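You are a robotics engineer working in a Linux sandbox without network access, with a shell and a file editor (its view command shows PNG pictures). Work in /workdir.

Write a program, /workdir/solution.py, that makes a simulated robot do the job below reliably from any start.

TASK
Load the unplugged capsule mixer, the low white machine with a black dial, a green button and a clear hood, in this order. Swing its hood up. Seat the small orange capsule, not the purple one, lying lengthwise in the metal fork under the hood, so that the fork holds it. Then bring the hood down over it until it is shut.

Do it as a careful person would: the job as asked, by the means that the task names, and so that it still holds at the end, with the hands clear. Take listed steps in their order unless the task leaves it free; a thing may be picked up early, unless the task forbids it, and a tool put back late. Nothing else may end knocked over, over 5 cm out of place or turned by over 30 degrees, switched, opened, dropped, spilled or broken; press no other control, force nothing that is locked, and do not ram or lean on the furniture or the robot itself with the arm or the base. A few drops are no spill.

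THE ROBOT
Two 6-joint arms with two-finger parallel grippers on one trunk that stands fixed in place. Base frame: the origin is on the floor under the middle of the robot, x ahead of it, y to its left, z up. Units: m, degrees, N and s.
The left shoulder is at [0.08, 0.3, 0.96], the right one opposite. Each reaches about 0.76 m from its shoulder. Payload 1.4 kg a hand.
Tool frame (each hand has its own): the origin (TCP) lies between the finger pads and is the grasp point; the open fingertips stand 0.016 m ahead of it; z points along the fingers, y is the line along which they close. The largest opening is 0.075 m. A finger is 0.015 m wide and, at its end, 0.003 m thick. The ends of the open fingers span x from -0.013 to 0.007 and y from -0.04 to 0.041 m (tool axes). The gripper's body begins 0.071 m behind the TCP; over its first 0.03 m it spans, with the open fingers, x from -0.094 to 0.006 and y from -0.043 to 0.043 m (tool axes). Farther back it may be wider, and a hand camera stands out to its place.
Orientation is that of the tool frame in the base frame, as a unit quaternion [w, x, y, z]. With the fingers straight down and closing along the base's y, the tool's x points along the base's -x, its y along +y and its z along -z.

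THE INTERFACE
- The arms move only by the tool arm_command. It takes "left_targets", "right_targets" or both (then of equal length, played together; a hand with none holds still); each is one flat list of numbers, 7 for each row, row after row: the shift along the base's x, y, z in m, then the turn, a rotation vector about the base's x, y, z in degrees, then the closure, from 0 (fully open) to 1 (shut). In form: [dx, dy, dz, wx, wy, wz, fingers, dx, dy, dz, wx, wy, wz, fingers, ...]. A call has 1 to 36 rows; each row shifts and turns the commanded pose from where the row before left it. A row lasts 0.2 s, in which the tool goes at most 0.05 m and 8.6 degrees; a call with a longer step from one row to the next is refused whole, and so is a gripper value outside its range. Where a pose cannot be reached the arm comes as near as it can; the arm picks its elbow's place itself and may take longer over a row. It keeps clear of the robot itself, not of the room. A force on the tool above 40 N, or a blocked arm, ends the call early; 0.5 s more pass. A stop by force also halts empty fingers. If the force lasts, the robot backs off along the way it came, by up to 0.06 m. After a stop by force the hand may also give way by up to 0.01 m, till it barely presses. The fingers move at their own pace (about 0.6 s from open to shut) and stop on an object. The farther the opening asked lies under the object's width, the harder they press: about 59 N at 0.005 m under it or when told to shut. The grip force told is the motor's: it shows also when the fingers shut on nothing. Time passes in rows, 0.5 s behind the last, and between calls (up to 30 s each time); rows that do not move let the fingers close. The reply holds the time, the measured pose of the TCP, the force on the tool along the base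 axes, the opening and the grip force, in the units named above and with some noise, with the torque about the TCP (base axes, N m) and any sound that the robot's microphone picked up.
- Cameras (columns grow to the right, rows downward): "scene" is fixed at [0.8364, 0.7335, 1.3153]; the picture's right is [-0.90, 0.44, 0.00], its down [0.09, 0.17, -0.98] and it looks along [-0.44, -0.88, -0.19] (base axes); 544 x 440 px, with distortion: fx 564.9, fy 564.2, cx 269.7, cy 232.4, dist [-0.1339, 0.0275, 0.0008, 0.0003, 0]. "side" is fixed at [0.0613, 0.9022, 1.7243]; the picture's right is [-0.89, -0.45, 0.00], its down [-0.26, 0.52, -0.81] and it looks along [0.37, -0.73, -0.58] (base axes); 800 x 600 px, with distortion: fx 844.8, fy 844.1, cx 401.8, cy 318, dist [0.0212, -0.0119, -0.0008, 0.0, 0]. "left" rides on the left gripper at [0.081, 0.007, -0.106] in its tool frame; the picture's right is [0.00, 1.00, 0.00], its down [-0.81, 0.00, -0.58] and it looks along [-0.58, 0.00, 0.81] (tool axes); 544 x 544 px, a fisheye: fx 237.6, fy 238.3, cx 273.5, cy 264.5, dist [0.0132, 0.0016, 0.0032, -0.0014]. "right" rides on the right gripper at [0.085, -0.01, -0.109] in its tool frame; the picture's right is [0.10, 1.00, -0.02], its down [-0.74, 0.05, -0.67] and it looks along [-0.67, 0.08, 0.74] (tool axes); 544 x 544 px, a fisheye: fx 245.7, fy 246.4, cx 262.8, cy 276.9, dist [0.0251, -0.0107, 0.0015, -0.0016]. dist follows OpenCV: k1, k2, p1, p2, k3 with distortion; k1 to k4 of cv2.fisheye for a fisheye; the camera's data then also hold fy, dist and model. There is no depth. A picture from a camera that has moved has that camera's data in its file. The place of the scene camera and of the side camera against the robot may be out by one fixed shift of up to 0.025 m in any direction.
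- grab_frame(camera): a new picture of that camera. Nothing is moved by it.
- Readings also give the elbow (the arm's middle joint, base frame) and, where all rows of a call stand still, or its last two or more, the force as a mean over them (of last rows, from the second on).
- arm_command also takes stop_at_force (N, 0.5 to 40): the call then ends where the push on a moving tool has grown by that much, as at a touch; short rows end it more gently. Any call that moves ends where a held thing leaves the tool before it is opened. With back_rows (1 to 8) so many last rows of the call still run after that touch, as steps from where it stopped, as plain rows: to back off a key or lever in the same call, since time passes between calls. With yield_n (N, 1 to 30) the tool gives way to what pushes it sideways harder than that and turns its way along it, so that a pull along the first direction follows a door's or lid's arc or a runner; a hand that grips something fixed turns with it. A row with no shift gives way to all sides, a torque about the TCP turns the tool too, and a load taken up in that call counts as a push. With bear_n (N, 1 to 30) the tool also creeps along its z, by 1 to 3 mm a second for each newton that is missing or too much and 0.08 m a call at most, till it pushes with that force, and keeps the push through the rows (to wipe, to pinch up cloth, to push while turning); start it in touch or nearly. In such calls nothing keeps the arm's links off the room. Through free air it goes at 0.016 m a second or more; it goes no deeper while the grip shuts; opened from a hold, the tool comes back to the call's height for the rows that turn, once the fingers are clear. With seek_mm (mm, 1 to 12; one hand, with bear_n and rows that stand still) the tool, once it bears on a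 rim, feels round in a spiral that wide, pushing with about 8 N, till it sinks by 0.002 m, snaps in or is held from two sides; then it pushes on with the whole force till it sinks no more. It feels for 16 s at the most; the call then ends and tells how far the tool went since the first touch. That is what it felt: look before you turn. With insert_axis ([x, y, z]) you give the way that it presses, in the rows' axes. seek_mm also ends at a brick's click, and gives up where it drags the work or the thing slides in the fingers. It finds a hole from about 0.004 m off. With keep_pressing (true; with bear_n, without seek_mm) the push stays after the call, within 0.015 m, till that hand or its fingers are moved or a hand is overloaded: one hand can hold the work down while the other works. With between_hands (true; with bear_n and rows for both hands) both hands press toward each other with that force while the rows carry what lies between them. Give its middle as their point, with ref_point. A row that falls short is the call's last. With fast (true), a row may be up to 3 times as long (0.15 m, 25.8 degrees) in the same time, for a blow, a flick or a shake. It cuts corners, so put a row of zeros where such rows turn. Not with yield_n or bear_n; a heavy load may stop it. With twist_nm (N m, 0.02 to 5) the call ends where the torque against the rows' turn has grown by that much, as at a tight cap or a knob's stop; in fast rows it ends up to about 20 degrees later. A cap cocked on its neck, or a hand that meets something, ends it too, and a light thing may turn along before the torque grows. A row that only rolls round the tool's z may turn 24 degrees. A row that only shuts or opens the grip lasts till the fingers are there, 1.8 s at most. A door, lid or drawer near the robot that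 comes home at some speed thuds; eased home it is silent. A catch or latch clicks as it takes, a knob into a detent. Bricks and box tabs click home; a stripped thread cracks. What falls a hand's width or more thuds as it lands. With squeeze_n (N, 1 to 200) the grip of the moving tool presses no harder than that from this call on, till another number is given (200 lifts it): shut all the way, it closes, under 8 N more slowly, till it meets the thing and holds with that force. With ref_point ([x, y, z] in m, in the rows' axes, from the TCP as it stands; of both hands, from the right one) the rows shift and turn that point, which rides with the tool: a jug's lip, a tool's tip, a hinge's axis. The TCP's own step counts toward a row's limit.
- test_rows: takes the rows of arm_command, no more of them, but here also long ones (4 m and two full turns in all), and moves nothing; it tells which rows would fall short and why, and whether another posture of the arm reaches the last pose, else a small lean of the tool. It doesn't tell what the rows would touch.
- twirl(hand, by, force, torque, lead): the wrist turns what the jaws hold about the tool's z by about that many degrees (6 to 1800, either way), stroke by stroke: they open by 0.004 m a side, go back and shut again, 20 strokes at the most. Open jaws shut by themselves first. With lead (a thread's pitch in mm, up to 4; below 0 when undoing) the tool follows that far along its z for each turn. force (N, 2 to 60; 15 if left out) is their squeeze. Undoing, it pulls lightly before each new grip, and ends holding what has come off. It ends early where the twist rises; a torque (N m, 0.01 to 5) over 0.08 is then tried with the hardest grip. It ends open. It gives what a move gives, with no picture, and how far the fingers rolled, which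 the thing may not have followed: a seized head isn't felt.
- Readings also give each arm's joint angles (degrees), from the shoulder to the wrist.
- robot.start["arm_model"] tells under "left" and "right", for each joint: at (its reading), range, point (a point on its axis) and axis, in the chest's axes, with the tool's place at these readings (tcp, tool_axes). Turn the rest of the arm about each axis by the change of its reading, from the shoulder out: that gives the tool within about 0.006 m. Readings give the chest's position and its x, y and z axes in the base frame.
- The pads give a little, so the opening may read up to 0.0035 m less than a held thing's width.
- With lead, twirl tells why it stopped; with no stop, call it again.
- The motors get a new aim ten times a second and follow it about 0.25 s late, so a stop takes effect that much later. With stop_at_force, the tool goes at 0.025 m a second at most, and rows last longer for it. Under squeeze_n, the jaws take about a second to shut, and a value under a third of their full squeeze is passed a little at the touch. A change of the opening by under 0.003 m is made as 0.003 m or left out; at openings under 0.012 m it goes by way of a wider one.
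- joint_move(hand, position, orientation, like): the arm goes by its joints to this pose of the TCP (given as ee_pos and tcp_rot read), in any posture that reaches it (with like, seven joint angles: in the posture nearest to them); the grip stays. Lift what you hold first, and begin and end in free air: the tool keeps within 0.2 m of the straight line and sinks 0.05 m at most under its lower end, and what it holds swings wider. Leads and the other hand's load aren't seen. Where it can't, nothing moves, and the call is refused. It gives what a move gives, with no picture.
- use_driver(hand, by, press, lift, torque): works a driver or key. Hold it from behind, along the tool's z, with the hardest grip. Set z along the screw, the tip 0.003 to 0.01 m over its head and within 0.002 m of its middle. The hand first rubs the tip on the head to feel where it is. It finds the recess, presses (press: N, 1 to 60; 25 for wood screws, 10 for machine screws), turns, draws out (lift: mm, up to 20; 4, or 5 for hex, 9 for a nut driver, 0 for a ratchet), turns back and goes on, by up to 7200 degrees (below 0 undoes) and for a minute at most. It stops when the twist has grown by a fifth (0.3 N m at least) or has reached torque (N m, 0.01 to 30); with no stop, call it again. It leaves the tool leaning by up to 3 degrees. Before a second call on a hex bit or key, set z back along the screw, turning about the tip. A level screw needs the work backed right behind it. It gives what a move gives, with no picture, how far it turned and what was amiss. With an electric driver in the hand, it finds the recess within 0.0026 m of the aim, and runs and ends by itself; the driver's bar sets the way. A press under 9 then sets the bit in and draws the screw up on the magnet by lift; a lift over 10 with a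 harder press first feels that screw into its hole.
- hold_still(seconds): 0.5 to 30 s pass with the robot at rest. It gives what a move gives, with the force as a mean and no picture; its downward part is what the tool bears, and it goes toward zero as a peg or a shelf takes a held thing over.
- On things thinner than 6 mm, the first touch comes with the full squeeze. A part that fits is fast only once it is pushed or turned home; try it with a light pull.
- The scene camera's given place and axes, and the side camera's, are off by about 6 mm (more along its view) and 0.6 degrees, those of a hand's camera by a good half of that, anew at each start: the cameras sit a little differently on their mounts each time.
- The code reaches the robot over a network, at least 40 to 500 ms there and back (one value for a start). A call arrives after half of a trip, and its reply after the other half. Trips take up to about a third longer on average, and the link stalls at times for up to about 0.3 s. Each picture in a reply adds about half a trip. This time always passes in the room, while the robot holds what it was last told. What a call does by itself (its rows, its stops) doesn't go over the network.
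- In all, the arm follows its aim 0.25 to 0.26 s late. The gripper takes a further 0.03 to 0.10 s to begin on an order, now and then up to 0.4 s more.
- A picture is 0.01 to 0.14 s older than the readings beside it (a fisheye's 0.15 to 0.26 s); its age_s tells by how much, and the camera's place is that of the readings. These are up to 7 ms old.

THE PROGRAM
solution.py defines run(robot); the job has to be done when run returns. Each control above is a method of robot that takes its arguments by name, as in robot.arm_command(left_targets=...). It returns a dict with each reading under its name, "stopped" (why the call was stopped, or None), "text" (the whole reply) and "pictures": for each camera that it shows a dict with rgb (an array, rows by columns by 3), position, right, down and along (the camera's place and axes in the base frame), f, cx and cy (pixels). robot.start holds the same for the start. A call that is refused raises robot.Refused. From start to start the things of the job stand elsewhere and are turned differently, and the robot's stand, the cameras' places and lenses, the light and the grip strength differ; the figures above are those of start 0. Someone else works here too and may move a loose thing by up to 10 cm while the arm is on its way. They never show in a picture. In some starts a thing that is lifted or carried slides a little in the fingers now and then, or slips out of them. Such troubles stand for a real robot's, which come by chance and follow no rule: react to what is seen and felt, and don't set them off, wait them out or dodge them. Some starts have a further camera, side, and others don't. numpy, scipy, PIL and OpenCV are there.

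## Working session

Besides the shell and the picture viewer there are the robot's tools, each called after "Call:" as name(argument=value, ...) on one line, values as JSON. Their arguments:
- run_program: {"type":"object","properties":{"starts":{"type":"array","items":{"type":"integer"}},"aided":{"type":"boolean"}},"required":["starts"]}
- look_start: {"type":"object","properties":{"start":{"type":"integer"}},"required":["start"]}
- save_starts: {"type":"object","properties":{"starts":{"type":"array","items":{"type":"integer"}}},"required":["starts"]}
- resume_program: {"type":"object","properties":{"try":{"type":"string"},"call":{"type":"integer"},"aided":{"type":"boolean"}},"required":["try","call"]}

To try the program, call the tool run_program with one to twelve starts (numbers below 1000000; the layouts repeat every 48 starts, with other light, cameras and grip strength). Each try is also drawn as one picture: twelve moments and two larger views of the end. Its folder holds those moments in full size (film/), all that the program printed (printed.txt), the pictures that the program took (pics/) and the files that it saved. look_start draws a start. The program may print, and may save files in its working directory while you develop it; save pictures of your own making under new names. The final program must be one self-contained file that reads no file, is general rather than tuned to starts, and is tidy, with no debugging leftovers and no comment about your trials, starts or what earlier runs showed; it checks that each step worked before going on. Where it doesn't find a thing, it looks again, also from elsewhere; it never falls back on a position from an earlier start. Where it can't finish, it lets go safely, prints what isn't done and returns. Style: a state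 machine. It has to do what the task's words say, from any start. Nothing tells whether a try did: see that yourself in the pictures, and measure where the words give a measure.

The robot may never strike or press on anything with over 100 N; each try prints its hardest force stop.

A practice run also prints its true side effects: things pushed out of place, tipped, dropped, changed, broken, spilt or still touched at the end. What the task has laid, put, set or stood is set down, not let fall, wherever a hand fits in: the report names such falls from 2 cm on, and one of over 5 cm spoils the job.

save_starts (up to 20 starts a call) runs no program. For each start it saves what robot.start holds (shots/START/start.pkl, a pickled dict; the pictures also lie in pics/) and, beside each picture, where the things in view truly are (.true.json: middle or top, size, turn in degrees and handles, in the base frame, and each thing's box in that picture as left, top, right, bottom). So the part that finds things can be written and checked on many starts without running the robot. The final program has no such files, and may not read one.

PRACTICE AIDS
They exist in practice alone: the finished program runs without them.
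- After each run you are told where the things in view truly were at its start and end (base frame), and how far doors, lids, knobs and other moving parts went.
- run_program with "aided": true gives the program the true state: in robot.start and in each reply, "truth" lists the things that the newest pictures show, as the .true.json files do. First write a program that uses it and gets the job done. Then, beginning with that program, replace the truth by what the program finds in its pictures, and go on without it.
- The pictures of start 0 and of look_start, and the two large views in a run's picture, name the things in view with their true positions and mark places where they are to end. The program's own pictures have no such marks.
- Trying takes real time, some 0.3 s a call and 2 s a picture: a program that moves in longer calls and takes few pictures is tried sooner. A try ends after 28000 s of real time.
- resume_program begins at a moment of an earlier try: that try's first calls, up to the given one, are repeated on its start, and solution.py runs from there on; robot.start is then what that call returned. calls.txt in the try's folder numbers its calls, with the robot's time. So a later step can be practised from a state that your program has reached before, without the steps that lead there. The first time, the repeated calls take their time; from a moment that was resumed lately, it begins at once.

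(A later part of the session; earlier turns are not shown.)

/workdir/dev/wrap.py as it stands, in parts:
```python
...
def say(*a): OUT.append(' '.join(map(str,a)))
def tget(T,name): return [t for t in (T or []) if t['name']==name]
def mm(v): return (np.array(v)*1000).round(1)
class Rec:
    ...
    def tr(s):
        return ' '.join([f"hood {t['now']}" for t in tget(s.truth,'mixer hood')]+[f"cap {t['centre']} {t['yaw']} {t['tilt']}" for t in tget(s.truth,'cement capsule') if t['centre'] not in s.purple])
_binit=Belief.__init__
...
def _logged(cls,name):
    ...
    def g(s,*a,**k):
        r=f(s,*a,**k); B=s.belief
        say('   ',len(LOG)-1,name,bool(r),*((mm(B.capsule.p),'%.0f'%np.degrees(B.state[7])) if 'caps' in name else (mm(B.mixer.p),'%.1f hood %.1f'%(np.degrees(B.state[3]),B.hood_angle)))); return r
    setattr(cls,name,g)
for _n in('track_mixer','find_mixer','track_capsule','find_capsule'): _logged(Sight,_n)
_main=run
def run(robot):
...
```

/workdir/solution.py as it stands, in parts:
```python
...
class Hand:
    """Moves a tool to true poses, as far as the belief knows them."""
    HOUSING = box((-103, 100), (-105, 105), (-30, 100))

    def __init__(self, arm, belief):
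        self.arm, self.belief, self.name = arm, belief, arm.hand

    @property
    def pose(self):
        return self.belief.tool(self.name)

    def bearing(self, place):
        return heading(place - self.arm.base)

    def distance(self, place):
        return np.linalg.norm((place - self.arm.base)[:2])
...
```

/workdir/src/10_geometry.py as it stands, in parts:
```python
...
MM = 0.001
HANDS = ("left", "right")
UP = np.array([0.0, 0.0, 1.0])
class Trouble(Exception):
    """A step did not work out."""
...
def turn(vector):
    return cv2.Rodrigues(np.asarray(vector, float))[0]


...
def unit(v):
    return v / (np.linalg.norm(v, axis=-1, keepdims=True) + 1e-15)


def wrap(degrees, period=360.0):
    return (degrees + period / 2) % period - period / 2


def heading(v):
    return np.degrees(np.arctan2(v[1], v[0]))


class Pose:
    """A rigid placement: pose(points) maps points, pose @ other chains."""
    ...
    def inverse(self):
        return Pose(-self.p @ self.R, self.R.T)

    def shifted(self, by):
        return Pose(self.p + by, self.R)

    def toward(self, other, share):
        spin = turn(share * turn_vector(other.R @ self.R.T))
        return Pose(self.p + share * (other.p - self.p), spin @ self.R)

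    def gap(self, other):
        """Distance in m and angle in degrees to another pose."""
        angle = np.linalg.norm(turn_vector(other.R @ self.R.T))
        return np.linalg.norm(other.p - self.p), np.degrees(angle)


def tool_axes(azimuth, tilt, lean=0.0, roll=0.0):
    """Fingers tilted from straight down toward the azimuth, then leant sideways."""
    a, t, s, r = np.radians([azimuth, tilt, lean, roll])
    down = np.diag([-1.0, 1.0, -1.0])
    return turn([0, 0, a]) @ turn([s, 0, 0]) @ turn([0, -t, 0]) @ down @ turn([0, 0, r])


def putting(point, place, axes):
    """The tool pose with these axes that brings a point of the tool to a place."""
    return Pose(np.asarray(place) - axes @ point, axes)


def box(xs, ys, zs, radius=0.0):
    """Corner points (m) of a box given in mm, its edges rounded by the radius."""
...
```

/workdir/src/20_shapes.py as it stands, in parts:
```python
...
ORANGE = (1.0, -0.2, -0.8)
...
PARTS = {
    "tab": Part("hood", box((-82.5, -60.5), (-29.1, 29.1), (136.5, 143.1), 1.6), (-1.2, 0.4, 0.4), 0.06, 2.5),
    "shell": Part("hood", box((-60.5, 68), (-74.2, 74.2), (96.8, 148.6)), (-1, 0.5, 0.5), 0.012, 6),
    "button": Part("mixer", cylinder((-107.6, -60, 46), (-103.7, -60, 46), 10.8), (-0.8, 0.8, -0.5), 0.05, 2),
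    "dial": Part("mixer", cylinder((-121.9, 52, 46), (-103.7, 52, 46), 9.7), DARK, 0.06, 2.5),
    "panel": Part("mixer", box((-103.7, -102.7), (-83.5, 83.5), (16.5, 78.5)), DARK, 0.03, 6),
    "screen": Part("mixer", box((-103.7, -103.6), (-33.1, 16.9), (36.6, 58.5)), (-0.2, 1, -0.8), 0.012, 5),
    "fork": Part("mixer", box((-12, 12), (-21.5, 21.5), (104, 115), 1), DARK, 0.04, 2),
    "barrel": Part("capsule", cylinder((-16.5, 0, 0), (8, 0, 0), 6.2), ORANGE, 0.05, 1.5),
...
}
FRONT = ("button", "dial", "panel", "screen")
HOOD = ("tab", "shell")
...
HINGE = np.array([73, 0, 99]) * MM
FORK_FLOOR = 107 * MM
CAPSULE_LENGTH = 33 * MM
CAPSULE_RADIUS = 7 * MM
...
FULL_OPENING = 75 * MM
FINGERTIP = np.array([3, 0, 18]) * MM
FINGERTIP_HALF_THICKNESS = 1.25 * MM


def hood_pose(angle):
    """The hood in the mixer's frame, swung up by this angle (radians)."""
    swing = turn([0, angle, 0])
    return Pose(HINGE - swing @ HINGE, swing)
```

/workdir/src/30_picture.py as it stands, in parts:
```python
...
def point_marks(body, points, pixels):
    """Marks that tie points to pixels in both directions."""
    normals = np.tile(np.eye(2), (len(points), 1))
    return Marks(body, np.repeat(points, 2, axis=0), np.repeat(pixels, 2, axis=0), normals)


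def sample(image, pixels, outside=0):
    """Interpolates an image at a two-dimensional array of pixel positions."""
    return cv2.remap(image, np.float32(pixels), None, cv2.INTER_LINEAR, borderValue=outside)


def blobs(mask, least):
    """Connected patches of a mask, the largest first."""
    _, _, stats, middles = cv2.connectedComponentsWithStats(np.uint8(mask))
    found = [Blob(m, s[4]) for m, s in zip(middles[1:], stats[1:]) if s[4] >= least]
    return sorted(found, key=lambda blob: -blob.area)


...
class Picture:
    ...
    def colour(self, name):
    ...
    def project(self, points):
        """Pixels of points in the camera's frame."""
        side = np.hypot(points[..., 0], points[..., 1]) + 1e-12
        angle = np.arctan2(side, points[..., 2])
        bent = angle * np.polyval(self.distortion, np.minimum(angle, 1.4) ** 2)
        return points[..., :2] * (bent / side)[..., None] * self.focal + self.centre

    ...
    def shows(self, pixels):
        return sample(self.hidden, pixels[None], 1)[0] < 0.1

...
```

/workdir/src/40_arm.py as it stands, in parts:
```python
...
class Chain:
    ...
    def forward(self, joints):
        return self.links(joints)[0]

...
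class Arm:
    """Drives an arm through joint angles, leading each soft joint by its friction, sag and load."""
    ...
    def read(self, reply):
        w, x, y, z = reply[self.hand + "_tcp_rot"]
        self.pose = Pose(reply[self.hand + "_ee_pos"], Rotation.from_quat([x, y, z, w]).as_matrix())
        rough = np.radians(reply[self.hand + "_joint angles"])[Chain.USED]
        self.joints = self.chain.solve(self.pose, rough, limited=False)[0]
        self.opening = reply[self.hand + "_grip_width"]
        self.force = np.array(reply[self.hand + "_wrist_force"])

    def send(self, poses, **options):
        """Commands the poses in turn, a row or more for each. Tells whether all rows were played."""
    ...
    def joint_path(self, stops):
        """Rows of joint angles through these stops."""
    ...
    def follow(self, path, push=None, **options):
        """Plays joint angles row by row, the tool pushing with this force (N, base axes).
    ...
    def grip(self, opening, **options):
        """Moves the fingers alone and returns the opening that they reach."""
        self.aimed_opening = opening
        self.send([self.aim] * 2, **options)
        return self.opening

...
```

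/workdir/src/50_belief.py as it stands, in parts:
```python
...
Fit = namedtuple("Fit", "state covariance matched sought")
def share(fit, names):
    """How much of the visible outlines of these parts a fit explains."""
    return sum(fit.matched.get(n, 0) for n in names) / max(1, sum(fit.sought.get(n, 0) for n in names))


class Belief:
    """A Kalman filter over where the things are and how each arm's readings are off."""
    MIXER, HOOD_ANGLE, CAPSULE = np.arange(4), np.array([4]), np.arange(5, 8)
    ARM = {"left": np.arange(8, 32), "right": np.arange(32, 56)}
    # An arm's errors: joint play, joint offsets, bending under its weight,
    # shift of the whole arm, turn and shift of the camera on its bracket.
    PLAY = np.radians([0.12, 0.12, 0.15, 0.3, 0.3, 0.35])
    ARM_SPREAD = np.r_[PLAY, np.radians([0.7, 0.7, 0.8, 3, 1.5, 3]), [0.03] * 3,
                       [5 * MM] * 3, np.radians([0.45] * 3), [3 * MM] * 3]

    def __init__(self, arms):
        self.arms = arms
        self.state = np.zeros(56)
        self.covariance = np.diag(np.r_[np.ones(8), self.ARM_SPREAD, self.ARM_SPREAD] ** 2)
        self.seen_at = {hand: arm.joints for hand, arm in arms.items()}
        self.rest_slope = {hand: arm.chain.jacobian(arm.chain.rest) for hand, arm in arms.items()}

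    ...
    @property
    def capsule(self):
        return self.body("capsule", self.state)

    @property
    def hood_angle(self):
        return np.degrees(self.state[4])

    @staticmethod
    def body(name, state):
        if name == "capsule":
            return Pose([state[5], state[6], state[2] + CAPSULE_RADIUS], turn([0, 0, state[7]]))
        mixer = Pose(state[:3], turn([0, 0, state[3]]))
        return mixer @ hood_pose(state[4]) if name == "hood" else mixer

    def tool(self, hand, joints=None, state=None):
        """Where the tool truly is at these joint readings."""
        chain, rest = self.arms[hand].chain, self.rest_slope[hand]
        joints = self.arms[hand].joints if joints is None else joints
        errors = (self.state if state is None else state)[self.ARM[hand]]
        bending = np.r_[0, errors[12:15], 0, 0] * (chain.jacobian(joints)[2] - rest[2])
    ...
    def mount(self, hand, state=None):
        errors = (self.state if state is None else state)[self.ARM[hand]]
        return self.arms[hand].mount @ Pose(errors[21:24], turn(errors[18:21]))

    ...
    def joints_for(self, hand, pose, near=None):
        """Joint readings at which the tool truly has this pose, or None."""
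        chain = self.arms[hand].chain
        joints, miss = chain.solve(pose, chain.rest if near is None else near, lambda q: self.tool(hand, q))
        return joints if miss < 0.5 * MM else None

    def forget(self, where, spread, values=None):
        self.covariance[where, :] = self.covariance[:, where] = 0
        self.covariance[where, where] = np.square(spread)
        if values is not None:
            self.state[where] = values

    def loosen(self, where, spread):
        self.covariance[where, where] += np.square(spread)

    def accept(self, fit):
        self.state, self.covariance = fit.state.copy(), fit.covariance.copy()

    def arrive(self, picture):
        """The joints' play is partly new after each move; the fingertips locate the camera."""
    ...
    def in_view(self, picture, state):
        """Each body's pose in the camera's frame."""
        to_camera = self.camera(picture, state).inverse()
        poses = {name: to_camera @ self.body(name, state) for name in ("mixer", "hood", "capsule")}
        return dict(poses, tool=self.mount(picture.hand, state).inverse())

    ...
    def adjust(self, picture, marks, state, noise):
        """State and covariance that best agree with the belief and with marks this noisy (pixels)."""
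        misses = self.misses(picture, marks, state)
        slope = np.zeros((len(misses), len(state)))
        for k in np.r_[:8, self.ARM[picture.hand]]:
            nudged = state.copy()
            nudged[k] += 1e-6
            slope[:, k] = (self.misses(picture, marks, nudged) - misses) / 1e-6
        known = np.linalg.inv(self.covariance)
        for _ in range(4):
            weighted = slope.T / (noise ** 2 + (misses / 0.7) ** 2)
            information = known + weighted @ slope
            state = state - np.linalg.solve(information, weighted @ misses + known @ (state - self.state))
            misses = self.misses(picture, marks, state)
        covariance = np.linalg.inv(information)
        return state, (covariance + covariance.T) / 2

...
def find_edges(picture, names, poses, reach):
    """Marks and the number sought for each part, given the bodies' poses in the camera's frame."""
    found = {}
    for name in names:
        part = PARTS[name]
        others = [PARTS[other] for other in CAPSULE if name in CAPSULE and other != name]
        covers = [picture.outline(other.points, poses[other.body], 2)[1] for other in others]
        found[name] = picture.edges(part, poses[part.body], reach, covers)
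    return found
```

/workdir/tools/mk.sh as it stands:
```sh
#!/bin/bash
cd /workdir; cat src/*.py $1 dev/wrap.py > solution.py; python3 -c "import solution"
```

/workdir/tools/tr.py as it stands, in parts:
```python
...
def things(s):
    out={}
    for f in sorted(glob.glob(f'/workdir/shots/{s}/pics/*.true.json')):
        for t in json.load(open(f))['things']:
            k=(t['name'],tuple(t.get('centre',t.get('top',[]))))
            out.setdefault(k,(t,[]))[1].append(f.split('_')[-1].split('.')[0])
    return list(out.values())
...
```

```bash
cd /workdir && cp -r src dev/src_old && python3 - <<'EOF'
def sub(f,*pairs):
    s=open(f).read()
    for a,b in pairs:
        assert s.count(a)==1,(f,a,s.count(a)); s=s.replace(a,b)
    open(f,'w').write(s)
sub('src/20_shapes.py',
('box((-12, 12), (-21.5, 21.5), (104, 115), 1)','box((-12.5, 12.5), (-22.3, 22.3), (104, 115), 1)'),
('FORK_FLOOR = 107 * MM\n','''HOUSING = box((-103, 100), (-105, 105), (-30, 100))
HOUSING_TOP = 100 * MM
FORK_FLOOR = 107 * MM
FORK_RIM = 115 * MM
TAB_HOLD = np.array([-76, 0, 140]) * MM
'''),
('FINGERTIP_HALF_THICKNESS = 1.25 * MM\n','''FINGERTIP_HALF_THICKNESS = 1.25 * MM
TAB_PINCH = np.array([-2, 0, 8]) * MM
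CAPSULE_PINCH = np.array([1, 0, 12.5]) * MM
'''))
sub('src/50_belief.py',
('''    MIXER, HOOD_ANGLE, CAPSULE = np.arange(4), np.array([4]), np.arange(5, 8)
    ARM = {"left": np.arange(8, 32), "right": np.arange(32, 56)}
''','''    # The mixer has a place and a yaw. The capsule has a place, yaw, pitch and roll:
    # in the tool's frame while it is held, else in the room with heights from the counter.
    MIXER, HOOD_ANGLE, CAPSULE = np.arange(4), np.array([4]), np.arange(5, 11)
    ARM = {"left": np.arange(11, 35), "right": np.arange(35, 59)}
'''),
('np.zeros(56)','np.zeros(59)'),('np.ones(8)','np.ones(11)'),('np.r_[:8, ','np.r_[:11, '),
('        self.arms = arms\n','        self.arms = arms\n        self.holder = None\n'),
('''    @staticmethod
    def body(name, state):
        if name == "capsule":
            return Pose([state[5], state[6], state[2] + CAPSULE_RADIUS], turn([0, 0, state[7]]))
''','''    def body(self, name, state):
        if name == "capsule":
            capsule = Pose(state[5:8], Rotation.from_euler("ZYX", state[8:11]).as_matrix())
            return self.tool(self.holder, state=state) @ capsule if self.holder else capsule.shifted(UP * state[2])
'''),
('''    def accept(self, fit):''','''    def lay_capsule(self, place, yaw, level, spread):
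        """The capsule lies on a top at this height over the counter, its place known to within the spread."""
        self.holder = None
        self.forget(self.CAPSULE, [spread, spread, 0.3 * MM, min(0.5, 30 * spread), 0.01, 0.01],
                    [place[0], place[1], level + CAPSULE_RADIUS, np.radians(yaw), 0, 0])

    def take_capsule(self, hand):
        """Shutting fingers have centred the capsule and turned it square to their pads."""
        held = self.tool(hand).inverse() @ self.capsule
        axis = held.R[:, 0]
        squared = unit(axis * ([0, 1, 0] if abs(axis[1]) > 0.7 else [1, 0, 1]))
        angles = Rotation.from_matrix(turn(np.cross(axis, squared)) @ held.R).as_euler("ZYX")
        self.holder = hand
        self.forget(self.CAPSULE, [MM, 0.5 * MM, MM, 0.03, 0.03, 0.1], np.r_[held.p * [1, 0, 1], angles])

    def accept(self, fit):'''),
('''        covers = [picture.outline(other.points, poses[other.body], 2)[1] for other in others]
''','''        covers = [picture.outline(points, poses[part.body], 2)[1] for points in COVERS.get(name, ())]
'''),
('''        others = [PARTS[other] for other in CAPSULE if name in CAPSULE and other != name]
''',''))
sub('src/20_shapes.py',
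('''FRONT = ("button"''','''# Shapes within which a part's outline does not show; the fork's foot blends with its shadow.
COVERS = {"barrel": [PARTS["flange"].points], "flange": [PARTS["barrel"].points],
          "fork": [box((-16, -6), (-26, 26), (98, 108))]}
FRONT = ("button"'''))
EOF
cat > src/60_sight.py <<'EOF'
# ---------------------------------------------------------------- finding things

class Sight:
    """Finds the mixer and the capsule in pictures and keeps the belief up to date."""

    def __init__(self, belief):
        self.belief = belief
        self.knows_mixer = False

    def mixer_parts(self, picture, state):
        """The mixer's parts that face this camera."""
        eye = self.belief.in_view(picture, state)["mixer"].inverse().p
        names = HOOD
        if unit(PARTS["panel"].points.mean(0) - eye)[0] > 0.2:
            names += FRONT
        if state[4] > np.radians(45) and eye[2] > FORK_FLOOR:
            names += ("fork",)
        return names

    def fit_mixer(self, picture, state):
        return self.belief.fit(picture, self.mixer_parts(picture, state), (6, 4, 2.5, 2.5), state)

    @staticmethod
    def whole(fit):
        """Whether a fit explains the tab, the button and the dial."""
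        return all(fit.sought.get(n, 0) >= 10 and share(fit, [n]) > 0.55 for n in ("tab", "button", "dial"))

    def track_mixer(self, picture):
        """Refines the belief by what shows of a mixer that is where it is expected."""
        fit = self.fit_mixer(picture, self.belief.state)
        bold = [share(fit, [n]) > 0.55 for n in ("tab", "button", "dial", "fork") if fit.sought.get(n, 0) >= 10]
        good = sum(bold) >= max(1, len(bold) - 1) and share(fit, fit.sought) > 0.45 and sum(fit.matched.values()) > 40
        if good:
            self.belief.accept(fit)
        return good

    def tab_angle(self, picture):
        """The hood's angle (radians) that puts its tab on the most teal."""
        mixer = self.belief.in_view(picture, self.belief.state)["mixer"]
        angles = np.radians(np.arange(0, 101))
        probes = PARTS["tab"].points.mean(0) + np.outer([-20, 0, 20, -42, 42], [0, MM, 0])
        pixels = picture.project(np.array([mixer(hood_pose(angle)(probes)) for angle in angles]))
        score = sample(cv2.GaussianBlur(np.float32(picture.colour("teal")), (0, 0), 5), pixels) @ [1, 1, 1, -1, -1]
        return angles[score.argmax()] if score.max() > 0.2 else self.belief.state[4]

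    def mixer_guesses(self, picture, angle):
        """Mixer poses (camera frame) that put a tab and a dial beside a green patch, best first."""
        to_camera = self.belief.camera(picture).R.T
        teal, black = (cv2.GaussianBlur(np.float32(mask), (0, 0), 1.5) for mask in
                       (picture.colour("teal"), picture.colour("black") * (1 - picture.hidden)))
        button, dial = PARTS["button"].points.mean(0), PARTS["dial"].points.mean(0)
        tab = hood_pose(angle)(PARTS["tab"].points.mean(0))
        probes = np.r_[tab + np.outer([-22, 0, 22, -42, 42], [0, MM, 0]),
                       dial + np.outer([0, -24, 24], [0, 0, MM])] - button
        guesses = []
        for blob in blobs(picture.colour("green"), 12)[:8]:
            ray = picture.ray(blob.middle)
            facing_range = picture.focal[0] * 10.8 * MM * np.sqrt(np.pi / blob.area)
            places = facing_range * np.geomspace(0.45, 1.3, 40)[:, None] * ray
            turns = np.array([turn(ray * roll) @ to_camera @ turn([0, 0, yaw])
                              for yaw in np.radians(heading(ray @ to_camera) + np.arange(-78, 79, 3))
                              for roll in np.radians([-6, -3, 0, 3, 6])])
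            pixels = picture.project((probes @ turns.transpose(0, 2, 1))[:, None] + places[:, None])
            pixels = pixels.reshape(-1, len(probes), 2)
            score = (np.maximum(sample(teal, pixels[:, :5]) @ [1, 1, 1, -1, -1], 0) / 3
                     * np.maximum(sample(black, pixels[:, 5:]) @ [1, -0.5, -0.5], 0))
            which, where = divmod(score.argmax(), len(places))
            if score.max() > 0.15:
                guesses.append((score.max(), Pose(places[where] - turns[which] @ button, turns[which])))
        return [pose for _, pose in sorted(guesses, key=lambda guess: -guess[0])]

    def search_mixer(self, picture, angle, anywhere):
        """Searches the whole picture for the mixer with its hood at about this angle."""
        belief = self.belief
        before = Fit(belief.state.copy(), belief.covariance.copy(), {}, {})
        tab = hood_pose(angle)(PARTS["tab"].points.mean(0) + np.outer([-22, 22], [0, MM, 0]))
        keys = np.r_[tab, [PARTS["button"].points.mean(0), PARTS["dial"].points.mean(0)]]
        for guess in self.mixer_guesses(picture, angle):
            belief.forget(belief.HOOD_ANGLE, 0.1, angle)
            if anywhere:
                placed = belief.camera(picture) @ guess
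                belief.forget(belief.MIXER, [0.1, 0.1, 0.1, 0.5], [*placed.p, np.radians(heading(placed.R[:, 0]))])
            marks, state = [point_marks("mixer", keys, picture.project(guess(keys)))] * 4, belief.state
            for noise in (20, 4):
                state = belief.adjust(picture, marks, state, noise)[0]
            fit = self.fit_mixer(picture, belief.fit(picture, ("tab", "button", "dial"), (7, 4), state).state)
            if self.whole(fit):
                belief.accept(fit)
                self.knows_mixer = True
                return True
            belief.accept(before)
        return False

    def find_mixer(self, picture):
        """Finds the mixer and measures its hood's angle, first where the mixer is expected."""
        belief = self.belief
        if self.knows_mixer:
            before = Fit(belief.state.copy(), belief.covariance.copy(), {}, {})
            belief.forget(belief.HOOD_ANGLE, 0.1, self.tab_angle(picture))
            fit = self.fit_mixer(picture, belief.state)
            belief.accept(fit if self.whole(fit) else before)
            if self.whole(fit) or self.search_mixer(picture, belief.state[4], anywhere=False):
                return True
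        angles = [belief.state[4], *np.radians(np.arange(0, 101, 12.5))]
        return any(self.search_mixer(picture, angle, anywhere=True) for angle in angles)

    def capsule_spots(self, picture):
        """Places and levels of orange patches of the capsule's size, on the mixer or on the counter."""
        camera, mixer, spots = self.belief.camera(picture), self.belief.mixer, []
        for blob in blobs(picture.colour("orange"), 15)[:8]:
            ray = camera.R @ picture.ray(blob.middle)
            for level, half_sizes in ((FORK_RIM, (0.016, 0.026)), (HOUSING_TOP, (0.1, 0.1)), (0, (2, 2))):
                distance = (mixer.p[2] + level + CAPSULE_RADIUS - camera.p[2]) / min(ray[2], -1e-3)
                place = camera.p + distance * ray
                size = np.sqrt(blob.area) * distance / picture.focal[0]
                if (np.abs(mixer.inverse()(place)[:2]) < half_sizes).all():
                    if distance < 0.7 and 10 * MM < size < 26 * MM:
                        spots.append((place, level))
                    break
        return spots

    def track_capsule(self, picture):
        """Refines the belief by a capsule that is about where it is expected."""
        fit = self.belief.fit(picture, CAPSULE, (9, 5, 2.5, 2.5))
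        shift, angle = self.belief.capsule.gap(self.belief.body("capsule", fit.state))
        overlap = capsule_overlap(picture, self.belief.in_view(picture, fit.state)["capsule"])
        good = overlap > 0.68 and share(fit, CAPSULE) > 0.55 and shift < 12 * MM and angle < 25
        if good:
            self.belief.accept(fit)
        return good

    def find_capsule(self, picture):
        """Searches the whole picture for the lying capsule."""
        belief, fits = self.belief, []
        before = Fit(belief.state.copy(), belief.covariance.copy(), {}, {})
        to_camera = belief.camera(picture).inverse()
        yaws = np.arange(0, 360, 10)
        for spot, level in self.capsule_spots(picture):
            poses = [Pose(spot, turn([0, 0, yaw])) @ Pose([3 * MM, 0, 0]) for yaw in np.radians(yaws)]
            scores = np.array([capsule_overlap(picture, to_camera @ pose) for pose in poses])
            peaks = np.flatnonzero((scores >= np.roll(scores, 1)) & (scores > np.roll(scores, -1)) & (scores > 0.5))
            for k in sorted(peaks, key=lambda k: -scores[k])[:4]:
                belief.lay_capsule(poses[k].p, yaws[k], level, 0.05)
                fit = belief.fit(picture, CAPSULE, (3, 2.5, 2.5))
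                fits.append((capsule_overlap(picture, belief.in_view(picture, fit.state)["capsule"]), fit))
        overlap, fit = max(fits, key=lambda pair: pair[0], default=(0, None))
        good = overlap > 0.72 and share(fit, CAPSULE) > 0.6
        belief.accept(fit if good else before)
        return good

    def clutter(self, picture):
        """Places (x, y) on the counter that other coloured or dark things cover."""
        rgb = cv2.GaussianBlur(picture.rgb, (0, 0), 1)
        mask = np.uint8((np.ptp(rgb, axis=2) > 0.3 * rgb.max(2) + 0.03) | (rgb.max(2) < 0.35))
        mixer = self.belief.in_view(picture, self.belief.state)["mixer"]
        for shape in (box((-125, 104), (-109, 109), (-3, 104)), hood_pose(self.belief.state[4])(PARTS["shell"].points)):
            cv2.fillPoly(mask, [np.int32(picture.outline(shape, mixer, 8)[1])], 0)
        excused = cv2.dilate(np.maximum(picture.hidden, picture.colour("orange")), np.ones((9, 9)))
        camera = self.belief.camera(picture)
        rays = picture.ray(np.argwhere((mask > 0) & (excused == 0))[:, ::-1]) @ camera.R.T
        rays = rays[rays[:, 2] < -0.2]
        places = camera.p + rays * (self.belief.mixer.p[2] + CAPSULE_RADIUS - camera.p[2]) / rays[:, 2:]
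        places = places[self.belief.mixer.inverse()(places)[:, 0] > -0.17]
        return np.unique(np.round(places[:, :2] / (5 * MM)), axis=0) * 5 * MM


def capsule_overlap(picture, pose):
    """How well (0 to 1) a capsule at this pose in the camera's frame covers the orange around it."""
    outlines = [picture.outline(PARTS[name].points, pose, 1)[1] for name in CAPSULE]
    low = np.floor(np.vstack(outlines).min(0)) - 6
    width, height = np.minimum(np.ceil(np.vstack(outlines).max(0)) + 7 - low, 200).astype(int)
    drawn = np.zeros((4 * height, 4 * width), np.float32)
    for outline in outlines:
        cv2.fillPoly(drawn, [np.int32(np.round((outline - low) * 4 + 1.5))], 1)
    drawn = cv2.GaussianBlur(cv2.resize(drawn, (width, height), interpolation=cv2.INTER_AREA), (0, 0), 0.9)
    grid = low + np.dstack(np.meshgrid(np.arange(width), np.arange(height)))
    orange = sample(picture.rgb, grid) @ np.float32(ORANGE)
    orange -= np.median(np.r_[orange[0], orange[-1], orange[:, 0], orange[:, -1]]) + 0.03
    orange = np.clip(orange / max(0.75 * np.percentile(orange, 95), 0.1), 0, 1)
    visible = sample(picture.hidden, grid, 1) < 0.1
    return np.minimum(drawn, orange)[visible].sum() / (np.maximum(drawn, orange)[visible].sum() + 1)


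EOF
cat > src/70_hand.py <<'EOF'
# ---------------------------------------------------------------- moving among the things

def gripper_points(opening, camera):
    """Points on the fingers, the gripper's body, the wrist and the camera (tool frame)."""
    half = opening / 2 / MM
    sections = [((-8, 7), 3, 16), ((-10, 7), 5, 8), ((-13, 7), 8, 0), ((-22, 7), 13, -15),
                ((-38, -15, 7), 18, -30), ((-60, -25, 7), 23, -45), ((-94, -44, 7), 26, -60)]
    points = [box(xs, (-half - thick, -half, half, half + thick), (z,)) for xs, thick, z in sections]
    points.append(box((-94, -44, 6), (-43, 0, 43), (-71, -100)))
    points.append(box((-80, -44, -10), (-33, 33), (-140, -180, -220)))
    points.append(camera + box((-6, 16), (-12, 12), (-18, 6)))
    return np.vstack(points)


def box_distance(points, shape, radius=0.0):
    """Signed distances of points from the rounded bounding box of a shape."""
    over = np.maximum(shape.min(0) + radius - points, points - shape.max(0) + radius)
    return np.linalg.norm(np.maximum(over, 0), axis=1) + np.minimum(over.max(1), 0) - radius


class Hand:
    """Moves a tool to true poses, as far as the belief knows them."""
    # Ways out of a pose: so far up, and so far back along the fingers.
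    RETREATS = ((0.05, 0), (0.12, 0), (0.11, 0.04), (0, 0.06), (0, 0.14))

    def __init__(self, arm, belief):
        self.arm, self.belief, self.name = arm, belief, arm.hand

    @property
    def pose(self):
        return self.belief.tool(self.name)

    def bearing(self, place):
        return heading(place - self.arm.base)

    def distance(self, place):
        return np.linalg.norm((place - self.arm.base)[:2])

    def reaches(self, *poses, spare=6 * MM):
        """Whether the tool gets to these poses with some reach to spare."""
        farther = [pose.shifted(spare * unit((pose.p - self.arm.base) * [1, 1, 0])) for pose in poses]
        return all(self.belief.joints_for(self.name, pose) is not None for pose in farther)

    def perch(self, azimuth, tilt=40.0):
        """A drawn-in pose well above the work, facing this azimuth."""
        return Pose(self.arm.base + turn(UP * np.radians(azimuth)) @ [0.32, 0, 0.19], tool_axes(azimuth, tilt))

    def points(self, pose, opening=None):
        return pose(gripper_points(self.arm.opening if opening is None else opening, self.arm.mount.p))

    def clearance(self, pose, opening=None):
        """Distance from the mixer and the counter."""
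        points = self.belief.mixer.inverse()(self.points(pose, opening))
        on_hood = hood_pose(self.belief.state[4]).inverse()(points)
        return min(points[:, 2].min(), box_distance(points, HOUSING, 10 * MM).min(),
                   *(box_distance(points, PARTS[name].points).min() for name in ("dial", "button", "fork")),
                   *(box_distance(on_hood, PARTS[name].points).min() for name in HOOD))

    def picture(self):
        picture = self.arm.picture()
        self.belief.arrive(picture)
        return picture

    def path_through(self, poses, pace):
        """Joint angles row by row along straight lines through the poses, pace m a row."""
        path, joints = [], self.arm.joints
        for start, end in zip([self.pose] + poses, poses):
            distance, angle = start.gap(end)
            count = int(max(distance / pace, angle / 6)) + 1
            for k in range(count):
                joints = self.belief.joints_for(self.name, start.toward(end, (k + 1) / count), joints)
                if joints is None:
                    raise Trouble(f"the {self.name} arm does not reach")
                path.append(joints)
        return path

    def play(self, path, push=None):
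        if not self.arm.follow(path, push):
            raise Trouble(f"the {self.name} hand was stopped")

    def glide(self, *poses, pace=8 * MM, push=None):
        self.play(self.path_through(list(poses), pace), push)

    def miss(self, pose):
        """How far the fingertips are from their place at this pose."""
        return self.pose(FINGERTIP) - pose(FINGERTIP)

    def settle(self, pose, across=1.2 * MM, height=2.5 * MM):
        """Goes straight to a pose in free air and works off what is missing."""
        for _ in range(4):
            self.glide(pose, pace=6 * MM)
            miss = self.miss(pose)
            if np.linalg.norm(miss) > 14 * MM:
                raise Trouble(f"something holds the {self.name} hand back")
            if np.linalg.norm(miss[:2]) < across and abs(miss[2]) < height:
                return

    def retreats(self, pose):
        """Lists of joint angles that lead away from a pose."""
        raised = [pose.shifted(UP * lift - pose.R[:, 2] * back) for lift, back in self.RETREATS]
        stops = [self.belief.joints_for(self.name, stop) for stop in raised]
        ways = [[]] + [[joints] for joints in stops if joints is not None]
        perch = self.belief.joints_for(self.name, self.perch(self.bearing(pose.p)))
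        return ways + [way + [perch] for way in ways if perch is not None]

    def travel(self, pose):
        """Goes to a pose by the joints, on the shortest route that keeps clear of the things."""
        def length(route):
            places = [self.arm.chain.forward(joints).p for joints in [self.arm.joints] + route]
            return np.linalg.norm(np.diff(places, axis=0), axis=1).sum() + 0.03 * len(route)

        start, goal = self.pose, self.belief.joints_for(self.name, pose)
        if goal is None:
            raise Trouble(f"the {self.name} arm does not reach")
        ends = [(end.p, self.clearance(end) - 2 * MM) for end in (start, pose)]

        def clear(joints):
            tool = self.belief.tool(self.name, joints)
            needed = min(20 * MM, *(room + 0.15 * np.linalg.norm(tool.p - place) for place, room in ends))
            return self.clearance(tool) > needed

        routes = itertools.product(self.retreats(start), self.retreats(pose))
        for route in sorted((out + back[::-1] + [goal] for out, back in routes), key=length):
            path = self.arm.joint_path(route)
            if all(map(clear, path)):
                return self.play(path)
        raise Trouble(f"the {self.name} hand has no clear way")

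    def park(self):
        if self.pose.gap(self.perch(0))[0] > 0.03:
            self.travel(self.perch(0))


EOF
cat > src/75_plan.py <<'EOF'
# ---------------------------------------------------------------- grasps

class Grasp:
    """A way for a hand to take the lying capsule: the fingers' azimuth against its axis, and their tilt."""
    ENDS, SIDES = (90, -90), (0, 180, 20, -20, 160, -160)
    TILTS = (20, 28, 35, 40, 44, 47, 50)

    def __init__(self, hand, capsule, skew, tilt):
        self.hand, self.skew, self.tilt = hand, skew, tilt
        self.azimuth = heading(capsule.R[:, 0]) + skew
        self.by_ends = skew in self.ENDS
        self.width = CAPSULE_LENGTH if self.by_ends else 2 * CAPSULE_RADIUS
        self.opening = 50 * MM if self.by_ends else 36 * MM

    def pose(self, capsule, lift=0.0):
        """The tool's pose on the capsule, or so far over it and a little drawn in."""
        azimuth = self.azimuth + wrap(heading(capsule.R[:, 0]) + self.skew - self.azimuth, 180)
        inward = unit((self.hand.arm.base - capsule.p) * [1, 1, 0])
        return putting(CAPSULE_PINCH, capsule.p + lift * (UP + 0.4 * inward), tool_axes(azimuth, self.tilt))

    def cost(self, capsule, clutter):
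        """Grows with an awkward wrist, skew fingers and other things near the hand."""
        points = self.hand.points(self.pose(capsule), self.opening)
        room = distance_to(clutter, points[points[:, 2] < capsule.p[2] + 22 * MM])
        return ((wrap(self.azimuth - self.hand.bearing(capsule.p)) / 45) ** 2 + ((self.tilt - 37) / 10) ** 2
                + abs(wrap(self.skew, 90)) / 12 + max(0, 15 * MM - room) / (2 * MM))

    def works(self, capsule):
        return (abs(wrap(self.azimuth - self.hand.bearing(capsule.p))) < 100
                and self.hand.reaches(self.pose(capsule), self.pose(capsule, 0.05))
                and all(self.hand.clearance(self.pose(capsule, lift), self.opening) > 4 * MM for lift in (7 * MM, 0.05)))


def distance_to(clutter, points):
    return np.linalg.norm(np.reshape(points, (-1, 1, 3))[..., :2] - clutter, axis=2).min(initial=1.0)


def best_grasp(hands, capsule, skews, clutter, dearest=np.inf):
    grasps = [Grasp(hand, capsule, skew, tilt) for hand in hands for skew in skews for tilt in Grasp.TILTS
              if hand.distance(capsule.p) < 0.72]
    costed = sorted(((grasp.cost(capsule, clutter), grasp) for grasp in grasps), key=lambda pair: pair[0])
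    return next((grasp for cost, grasp in costed if cost < dearest and grasp.works(capsule)), None)


def relay_pose(grasp, taker, belief, clutter):
    """Where the tool lays the held capsule on the counter so that the taker gets it by its ends."""
    hand = grasp.hand
    held = hand.pose.inverse() @ belief.capsule
    spots = [(x, y) for y in (-0.18, -0.22, -0.15, -0.26, -0.3) for x in (-0.09, -0.06, -0.12)]
    spots += [(-0.135, y) for y in (-0.12, -0.09, -0.02)] + [(-0.09, 0.18)]
    for x, y in spots:
        place = belief.mixer([x, y, CAPSULE_RADIUS])
        if distance_to(clutter, place) < 0.05 or max(hand.distance(place), taker.distance(place)) > 0.65:
            continue
        easy = hand.bearing(place)
        askew = wrap(taker.bearing(place) + (0 if grasp.by_ends else 90) - easy, 180)
        for azimuth in easy + askew * np.array([0.5, 0.25, 0.75, 0, 1]):
            axes = tool_axes(azimuth, grasp.tilt)
            pose = putting(held.p, place, axes)
            laid = Pose(place, turn(UP * np.radians(heading(axes @ held.R[:, 0]))))
            if (hand.reaches(pose, pose.shifted(0.04 * UP))
                    and hand.clearance(pose.shifted(14 * MM * UP), grasp.opening) > 10 * MM
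                    and best_grasp([taker], laid, Grasp.ENDS, clutter, 2.0)):
                return pose
    raise Trouble("there is no free place to lay the capsule")


EOF
cat > src/80_job.py <<'EOF'
# ---------------------------------------------------------------- the job

class Job:
    """The state machine. Each state is a method that returns the next one."""
    MOST_STATES = 70
    # Fingertip places (mm, mixer frame), azimuths and tilts from which the whole mixer shows.
    FRONT_VIEWS = (((-140, 0, 195), 0, 56), ((-170, 20, 215), -8, 50), ((-170, -30, 180), 10, 60))

    def __init__(self, robot):
        self.robot = robot
        arms = {name: Arm(robot, name) for name in HANDS}
        self.belief = Belief(arms)
        self.sight = Sight(self.belief)
        self.hands = [Hand(arms[name], self.belief) for name in HANDS]
        self.worker, self.helper = self.hands
        self.clutter = np.zeros((0, 2))
        self.grasp = None
        self.raised = self.seated = self.shut = False

    def run(self):
        state = self.survey
        for _ in range(self.MOST_STATES):
            try:
                state = state()
            except (Trouble, self.robot.Refused) as trouble:
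                print(f"{state.__name__}: {trouble}")
                state = None
            if state is None:
                break

    # ------------------------------------------------------------ poses at the mixer

    def before_mixer(self, tip, azimuth, tilt, roll=0.0):
        return self.belief.mixer @ putting(FINGERTIP, np.multiply(tip, MM), tool_axes(azimuth, tilt, roll=roll))

    def on_tab(self, angle, rise, back=0.0):
        """The tool on the tab at this hood angle; its tilt rises by so much for each degree."""
        place = hood_pose(np.radians(angle))(TAB_HOLD)
        return self.belief.mixer @ putting(TAB_PINCH + [0, 0, back], place, tool_axes(0, min(62 + rise * angle, 96)))

    def over_fork(self, height, tilt, back=0.0):
        """The tool with the held capsule's middle at this height over its seat."""
        held = self.worker.pose.inverse()(self.belief.capsule.p)
        place = [-back, 0, FORK_FLOOR + CAPSULE_RADIUS + height]
        return self.belief.mixer @ putting(held, place, tool_axes(0, tilt))

    def widest_swing(self):
        """The hood angle up to which the worker can follow the tab."""
        for angle in range(90, 66, -2):
            if self.worker.reaches(self.on_tab(angle, 0.42), spare=8 * MM):
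                return angle
        raise Trouble("the mixer is too far away")

    # ------------------------------------------------------------ states

    def survey(self):
        """Raises both hands and looks round for the mixer."""
        for hand in self.hands:
            if hand.pose.p[2] < hand.arm.base[2]:
                hand.glide(hand.pose.shifted([-0.02, 0, 0.08]), pace=20 * MM)
            hand.park()
        for inward, tilt in ((15, 40), (-10, 40), (35, 50), (-40, 40), (0, 55), (10, 28)):
            for hand in self.hands:
                hand.travel(hand.perch(-np.sign(hand.arm.base[1]) * inward, tilt))
                if self.sight.find_mixer(hand.picture()):
                    self.worker, self.helper = sorted(self.hands, key=lambda h: h.distance(self.belief.mixer.p))
                    return self.inspect
                hand.park()
        raise Trouble("the mixer is not to be seen")

    def inspect(self):
        """Looks at the mixer from the front and chooses the step that is due."""
        self.helper.park()
        self.belief.loosen(Belief.MIXER, [1.5 * MM, 1.5 * MM, 0, 0.005])
        for view in self.FRONT_VIEWS:
            self.worker.travel(self.before_mixer(*view))
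            self.worker.arm.grip(FULL_OPENING)
            if self.sight.find_mixer(self.worker.picture()):
                break
        else:
            return self.survey
        angle = self.belief.hood_angle
        if self.seated:
            self.shut = angle < 1.1
            return None if self.shut else self.lower_hood
        if angle < 4:
            return self.unlatch_hood
        self.raised = angle > self.widest_swing() - 8
        return self.locate_capsule if self.raised else self.raise_hood

    def unlatch_hood(self):
        """Spreads the fingers between the housing and the tab, so that the catch gives and the mixer stays put."""
        hand = self.worker
        roll = -90 if wrap(hand.bearing(self.belief.mixer.p) - np.degrees(self.belief.state[3])) > 0 else 90
        hand.arm.grip(12 * MM, squeeze_n=200)
        hand.travel(self.before_mixer((-120, 0, 119), 0, 85, roll))
        self.sight.track_mixer(hand.picture())
        hand.settle(self.before_mixer((-96, 0, 119), 0, 85, roll), across=4 * MM, height=4 * MM)
        self.sight.track_mixer(hand.picture())
        hand.settle(self.before_mixer((-67, 0, 119), 0, 85, roll), across=6 * MM, height=8 * MM)
        for opening in (30, 36, 42, 50, 60):
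            hand.arm.grip(opening * MM)
        hand.arm.grip(12 * MM)
        hand.glide(self.before_mixer((-130, 0, 125), 0, 85, roll), pace=12 * MM)
        self.belief.forget(Belief.HOOD_ANGLE, 0.1, np.radians(10))
        return self.inspect

    def raise_hood(self):
        self.swing_hood(self.widest_swing(), 10)
        return self.inspect

    def lower_hood(self):
        self.swing_hood(-8, 30)
        return self.inspect

    def swing_hood(self, goal, hardest):
        """Takes the tab by its ends and leads it round the hinge, till the goal, a click or the hardest push (N)."""
        hand, belief = self.worker, self.belief
        widest = max(goal, belief.hood_angle)
        rise = next((r for r in (0.2, 0.28, 0.35) if hand.reaches(self.on_tab(widest, r), spare=20 * MM)), 0.42)
        hand.travel(self.on_tab(belief.hood_angle, rise, back=0.035))
        self.sight.track_mixer(hand.picture())
        hand.settle(self.on_tab(belief.hood_angle, rise), across=2.5 * MM)
        if not 50 * MM < hand.arm.grip(0, squeeze_n=25) < 66 * MM:
            raise Trouble("the fingers missed the tab")

        def felt_angle():
            held, shut = belief.mixer.inverse()(hand.pose(TAB_PINCH)) - HINGE, TAB_HOLD - HINGE
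            return np.degrees(np.arctan2(held[2], -held[0]) - np.arctan2(shut[2], -shut[0]))

        angle, push = felt_angle(), 2.0
        sense = np.sign(goal - angle)
        for _ in range(30):
            aim = angle + np.clip(goal - angle, -12, 12)
            if sense < 0:
                aim = max(aim, min(angle - 3, 3))
            lever = hood_pose(np.radians((angle + aim) / 2))(TAB_HOLD) - HINGE
            along = sense * belief.mixer.R @ unit(np.cross([0, 1, 0], lever))
            hand.glide(self.on_tab(aim, rise), pace=7 * MM, push=push * along)
            angle = felt_angle()
            push = max(0.0, push + np.clip(0.7 * sense * (aim - angle), -2, 2))
            if sense * (goal - angle) < 1.5 or push > hardest or (sense < 0 and hand.arm.clicked):
                break
        angle = max(angle, 0)
        hand.glide(self.on_tab(angle, rise), push=0 * UP)
        hand.arm.grip(FULL_OPENING)
        belief.forget(Belief.HOOD_ANGLE, 0.1, np.radians(angle))
        hand.glide(self.on_tab(angle, rise, back=0.04), pace=10 * MM)

    def locate_capsule(self):
        """Looks for the capsule from above, with one hand after the other."""
        marks = [(-0.05, -0.3), (-0.08, -0.08), (-0.05, -0.55), (-0.05, 0.25)]
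        for tilt, (x, y), hand in itertools.product((40, 25), marks, (self.helper, self.worker)):
            place = self.belief.mixer([x, y, 0])
            if hand.distance(place) < 0.75 and self.look_over(hand, place, tilt):
                return self.choose_grasp
        raise Trouble("the orange capsule is not to be seen")

    def look_over(self, hand, place, tilt=40):
        self.other(hand).park()
        hand.travel(hand.perch(hand.bearing(place), tilt))
        hand.arm.grip(FULL_OPENING)
        picture = hand.picture()
        if not self.sight.track_mixer(picture):
            self.sight.search_mixer(picture, self.belief.state[4], anywhere=False)
        if not self.sight.find_capsule(picture):
            return False
        self.clutter = self.sight.clutter(picture)
        return True

    def other(self, hand):
        return self.helper if hand is self.worker else self.worker

    def choose_grasp(self):
        """The fork takes a capsule that the worker holds by its ends; any other grasp only moves it."""
        capsule = self.belief.capsule
        self.grasp = (best_grasp([self.worker], capsule, Grasp.ENDS, self.clutter, 3.5)
                      or best_grasp(self.hands, capsule, Grasp.ENDS + Grasp.SIDES, self.clutter))
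        if not self.grasp:
            raise Trouble("no grasp")
        return self.pick_capsule

    def pick_capsule(self):
        """Comes down on the capsule, looking at every stage because it may have been moved."""
        belief, grasp = self.belief, self.grasp
        hand, planned = grasp.hand, belief.capsule
        self.other(hand).park()
        hand.arm.grip(grasp.opening)
        hand.travel(grasp.pose(planned, 0.09) if hand.reaches(grasp.pose(planned, 0.09)) else grasp.pose(planned, 0.05))
        for lift in (0.045, 0.016, -MM, None):
            picture = hand.picture()
            self.sight.track_mixer(picture)
            if not (self.sight.track_capsule(picture) or self.sight.find_capsule(picture)):
                hand.glide(grasp.pose(planned, 0.05))
                return self.locate_capsule
            shift, angle = grasp.pose(planned).gap(grasp.pose(belief.capsule))
            if shift > 0.02 or angle > 20:
                hand.glide(grasp.pose(planned, 0.05))
                return self.choose_grasp
            planned = belief.capsule
            if lift is None:
                break
            if lift > 0:
                hand.settle(grasp.pose(planned, lift), across=0.1 * lift)
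            else:
                hand.glide(grasp.pose(planned, lift), pace=4 * MM, push=0 * UP)
        if abs(hand.arm.grip(0, squeeze_n=15) - grasp.width) > 5 * MM:
            raise Trouble("the fingers missed the capsule")
        belief.take_capsule(hand.name)
        hand.glide(grasp.pose(planned, 0.035))
        self.check_hold(hand.picture())
        return self.seat_capsule if hand is self.worker and grasp.by_ends else self.relay_capsule

    def check_hold(self, picture):
        self.belief.loosen(Belief.CAPSULE, [1.5 * MM, 0, 1.5 * MM, 0.02, 0.02, 0.1])
        self.sight.track_capsule(picture)
        if abs(self.grasp.hand.arm.opening - self.grasp.width) > 5 * MM:
            raise Trouble("the capsule has slipped")

    def relay_capsule(self):
        """Lays the capsule where the worker can take it by its ends."""
        hand, belief = self.grasp.hand, self.belief
        pose = relay_pose(self.grasp, self.worker, belief, self.clutter)
        hand.travel(pose.shifted(0.035 * UP))
        self.check_hold(hand.picture())
        pose = pose.shifted(UP * (belief.mixer.p[2] + CAPSULE_RADIUS - (pose @ hand.pose.inverse())(belief.capsule.p)[2]))
        hand.glide(pose.shifted(-2 * MM * UP), pace=5 * MM, push=0 * UP)
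        laid = belief.capsule
        hand.arm.grip(self.grasp.width + 8 * MM)
        hand.arm.grip(self.grasp.opening)
        belief.lay_capsule(laid.p, heading(laid.R[:, 0]), 0, 3 * MM)
        hand.glide(pose.shifted(0.04 * UP))
        picture = hand.picture()
        if self.sight.track_capsule(picture) or self.sight.find_capsule(picture):
            return self.choose_grasp
        return self.locate_capsule

    def seat_capsule(self):
        """Brings the capsule over the fork, lowers it in and lets go."""
        hand, belief = self.worker, self.belief
        tilt = next((t for t in range(42, 70, 2) if hand.reaches(self.over_fork(0.025, t), spare=15 * MM)), 70)
        hand.travel(self.over_fork(0.05, tilt, back=0.06))
        for height, back in ((0.03, 0.015), (0.016, 0), (0.014, 0)):
            picture = hand.picture()
            self.sight.track_mixer(picture)
            self.check_hold(picture)
            hand.settle(self.over_fork(height, tilt, back), across=MM + back)
        hand.glide(self.over_fork(2 * MM, tilt), pace=3 * MM, push=0 * UP)
        self.check_hold(hand.picture())
        hand.arm.grip(CAPSULE_LENGTH + 6 * MM)
        belief.lay_capsule(belief.mixer.p, heading(belief.capsule.R[:, 0]), FORK_FLOOR, 3 * MM)
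        hand.picture()
        hand.glide(self.before_mixer((-10, 0, 140), 0, tilt))
        hand.picture()
        hand.glide(self.before_mixer((-40, 0, 190), 0, tilt))
        hand.picture()
        hand.arm.grip(0.012)
        hand.settle(self.before_mixer((0, 0, 135), 0, tilt))
        for f in (2, 8, 15, 25):
            hand.glide(self.before_mixer((0, 0, 121), 0, tilt), push=-f * UP)
        hand.picture()
        hand.glide(self.before_mixer((0, 0, 121), 0, tilt), push=0 * UP)
        hand.glide(self.before_mixer((-10, 0, 145), 0, tilt))
        hand.picture()
        self.seated = True
        return self.inspect


def run(robot):
    Job(robot).run()
EOF
python3 - <<'EOF'
def sub(f,*pairs):
    s=open(f).read()
    for a,b in pairs:
        assert s.count(a)==1,(f,a,s.count(a)); s=s.replace(a,b)
    open(f,'w').write(s)
sub('src/40_arm.py',('''"_wrist_force"])
''','''"_wrist_force"])
        self.clicked = "click" in reply["text"]
'''),('''        self.aimed_opening = opening
        self.send([self.aim] * 2, **options)
''','''        if opening != self.aimed_opening:
            self.aimed_opening = opening
            self.send([self.aim] * 2, **options)
'''))
sub('dev/wrap.py',("'%.0f'%np.degrees(B.state[7]))","'%.0f'%heading(B.capsule.R[:,0]),B.holder and 'held %s %s'%(mm(B.state[5:8]),np.degrees(B.state[8:11]).round()) or '','rel',mm(B.mixer.inverse()(B.capsule.p)),B.arms['left'].robot.tr())"),
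("'track_mixer','find_mixer',","'track_mixer','find_mixer','search_mixer',"),
("_main=run","""def _state(name):
    f=getattr(Job,name)
    def g(s):
        say('==',name,(s.grasp.hand.name,'skew',s.grasp.skew,'tilt',s.grasp.tilt,'az %.0f'%wrap(s.grasp.azimuth)) if name=='pick_capsule' else '')
        try: return f(s)
        except Exception as e: say('== TROUBLE',repr(e)); raise
    g.__name__=name; setattr(Job,name,g)
for _n in 'survey inspect unlatch_hood raise_hood lower_hood locate_capsule choose_grasp pick_capsule relay_capsule seat_capsule recover check_seat drag_capsule withdraw nudge_capsule'.split():
    if hasattr(Job,_n): _state(_n)
_main=run"""),
("""        return ' '.join([f"hood {t['now']}" for t in tget(s.truth,'mixer hood')]+[f"cap {t['centre']} {t['yaw']} {t['tilt']}" for t in tget(s.truth,'cement capsule') if t['centre'] not in s.purple])""",
"""        for t in tget(s.truth,'mixer fork inside'): s.M=Pose(np.array(t['top'])-[0,0,.107],turn(UP*np.radians(t['yaw']+90))); s.yaw=t['yaw']+90
        if 'M' not in s.__dict__: return ''
        return ' '.join([f"hood {t['now']}" for t in tget(s.truth,'mixer hood')]+[f"cap {mm(s.M.inverse()(t['centre'])).round()} {wrap(t['yaw']-s.yaw)} {t['tilt']}" for t in tget(s.truth,'cement capsule') if t['centre'] not in s.purple])"""))
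EOF
cat > tools/ed.py <<'EOF'
def sub(f,*pairs):
    f='/workdir/'+f; s=open(f).read()
    for a,b in pairs:
        assert s.count(a)==1,(f,a,s.count(a)); s=s.replace(a,b)
    open(f,'w').write(s)
def between(f,a,b,new):
    f='/workdir/'+f; s=open(f).read(); i=s.index(a); j=s.index(b,i+1); open(f,'w').write(s[:i]+new+s[j:])
EOF
tools/mk.sh
```

```text
(no output)
```

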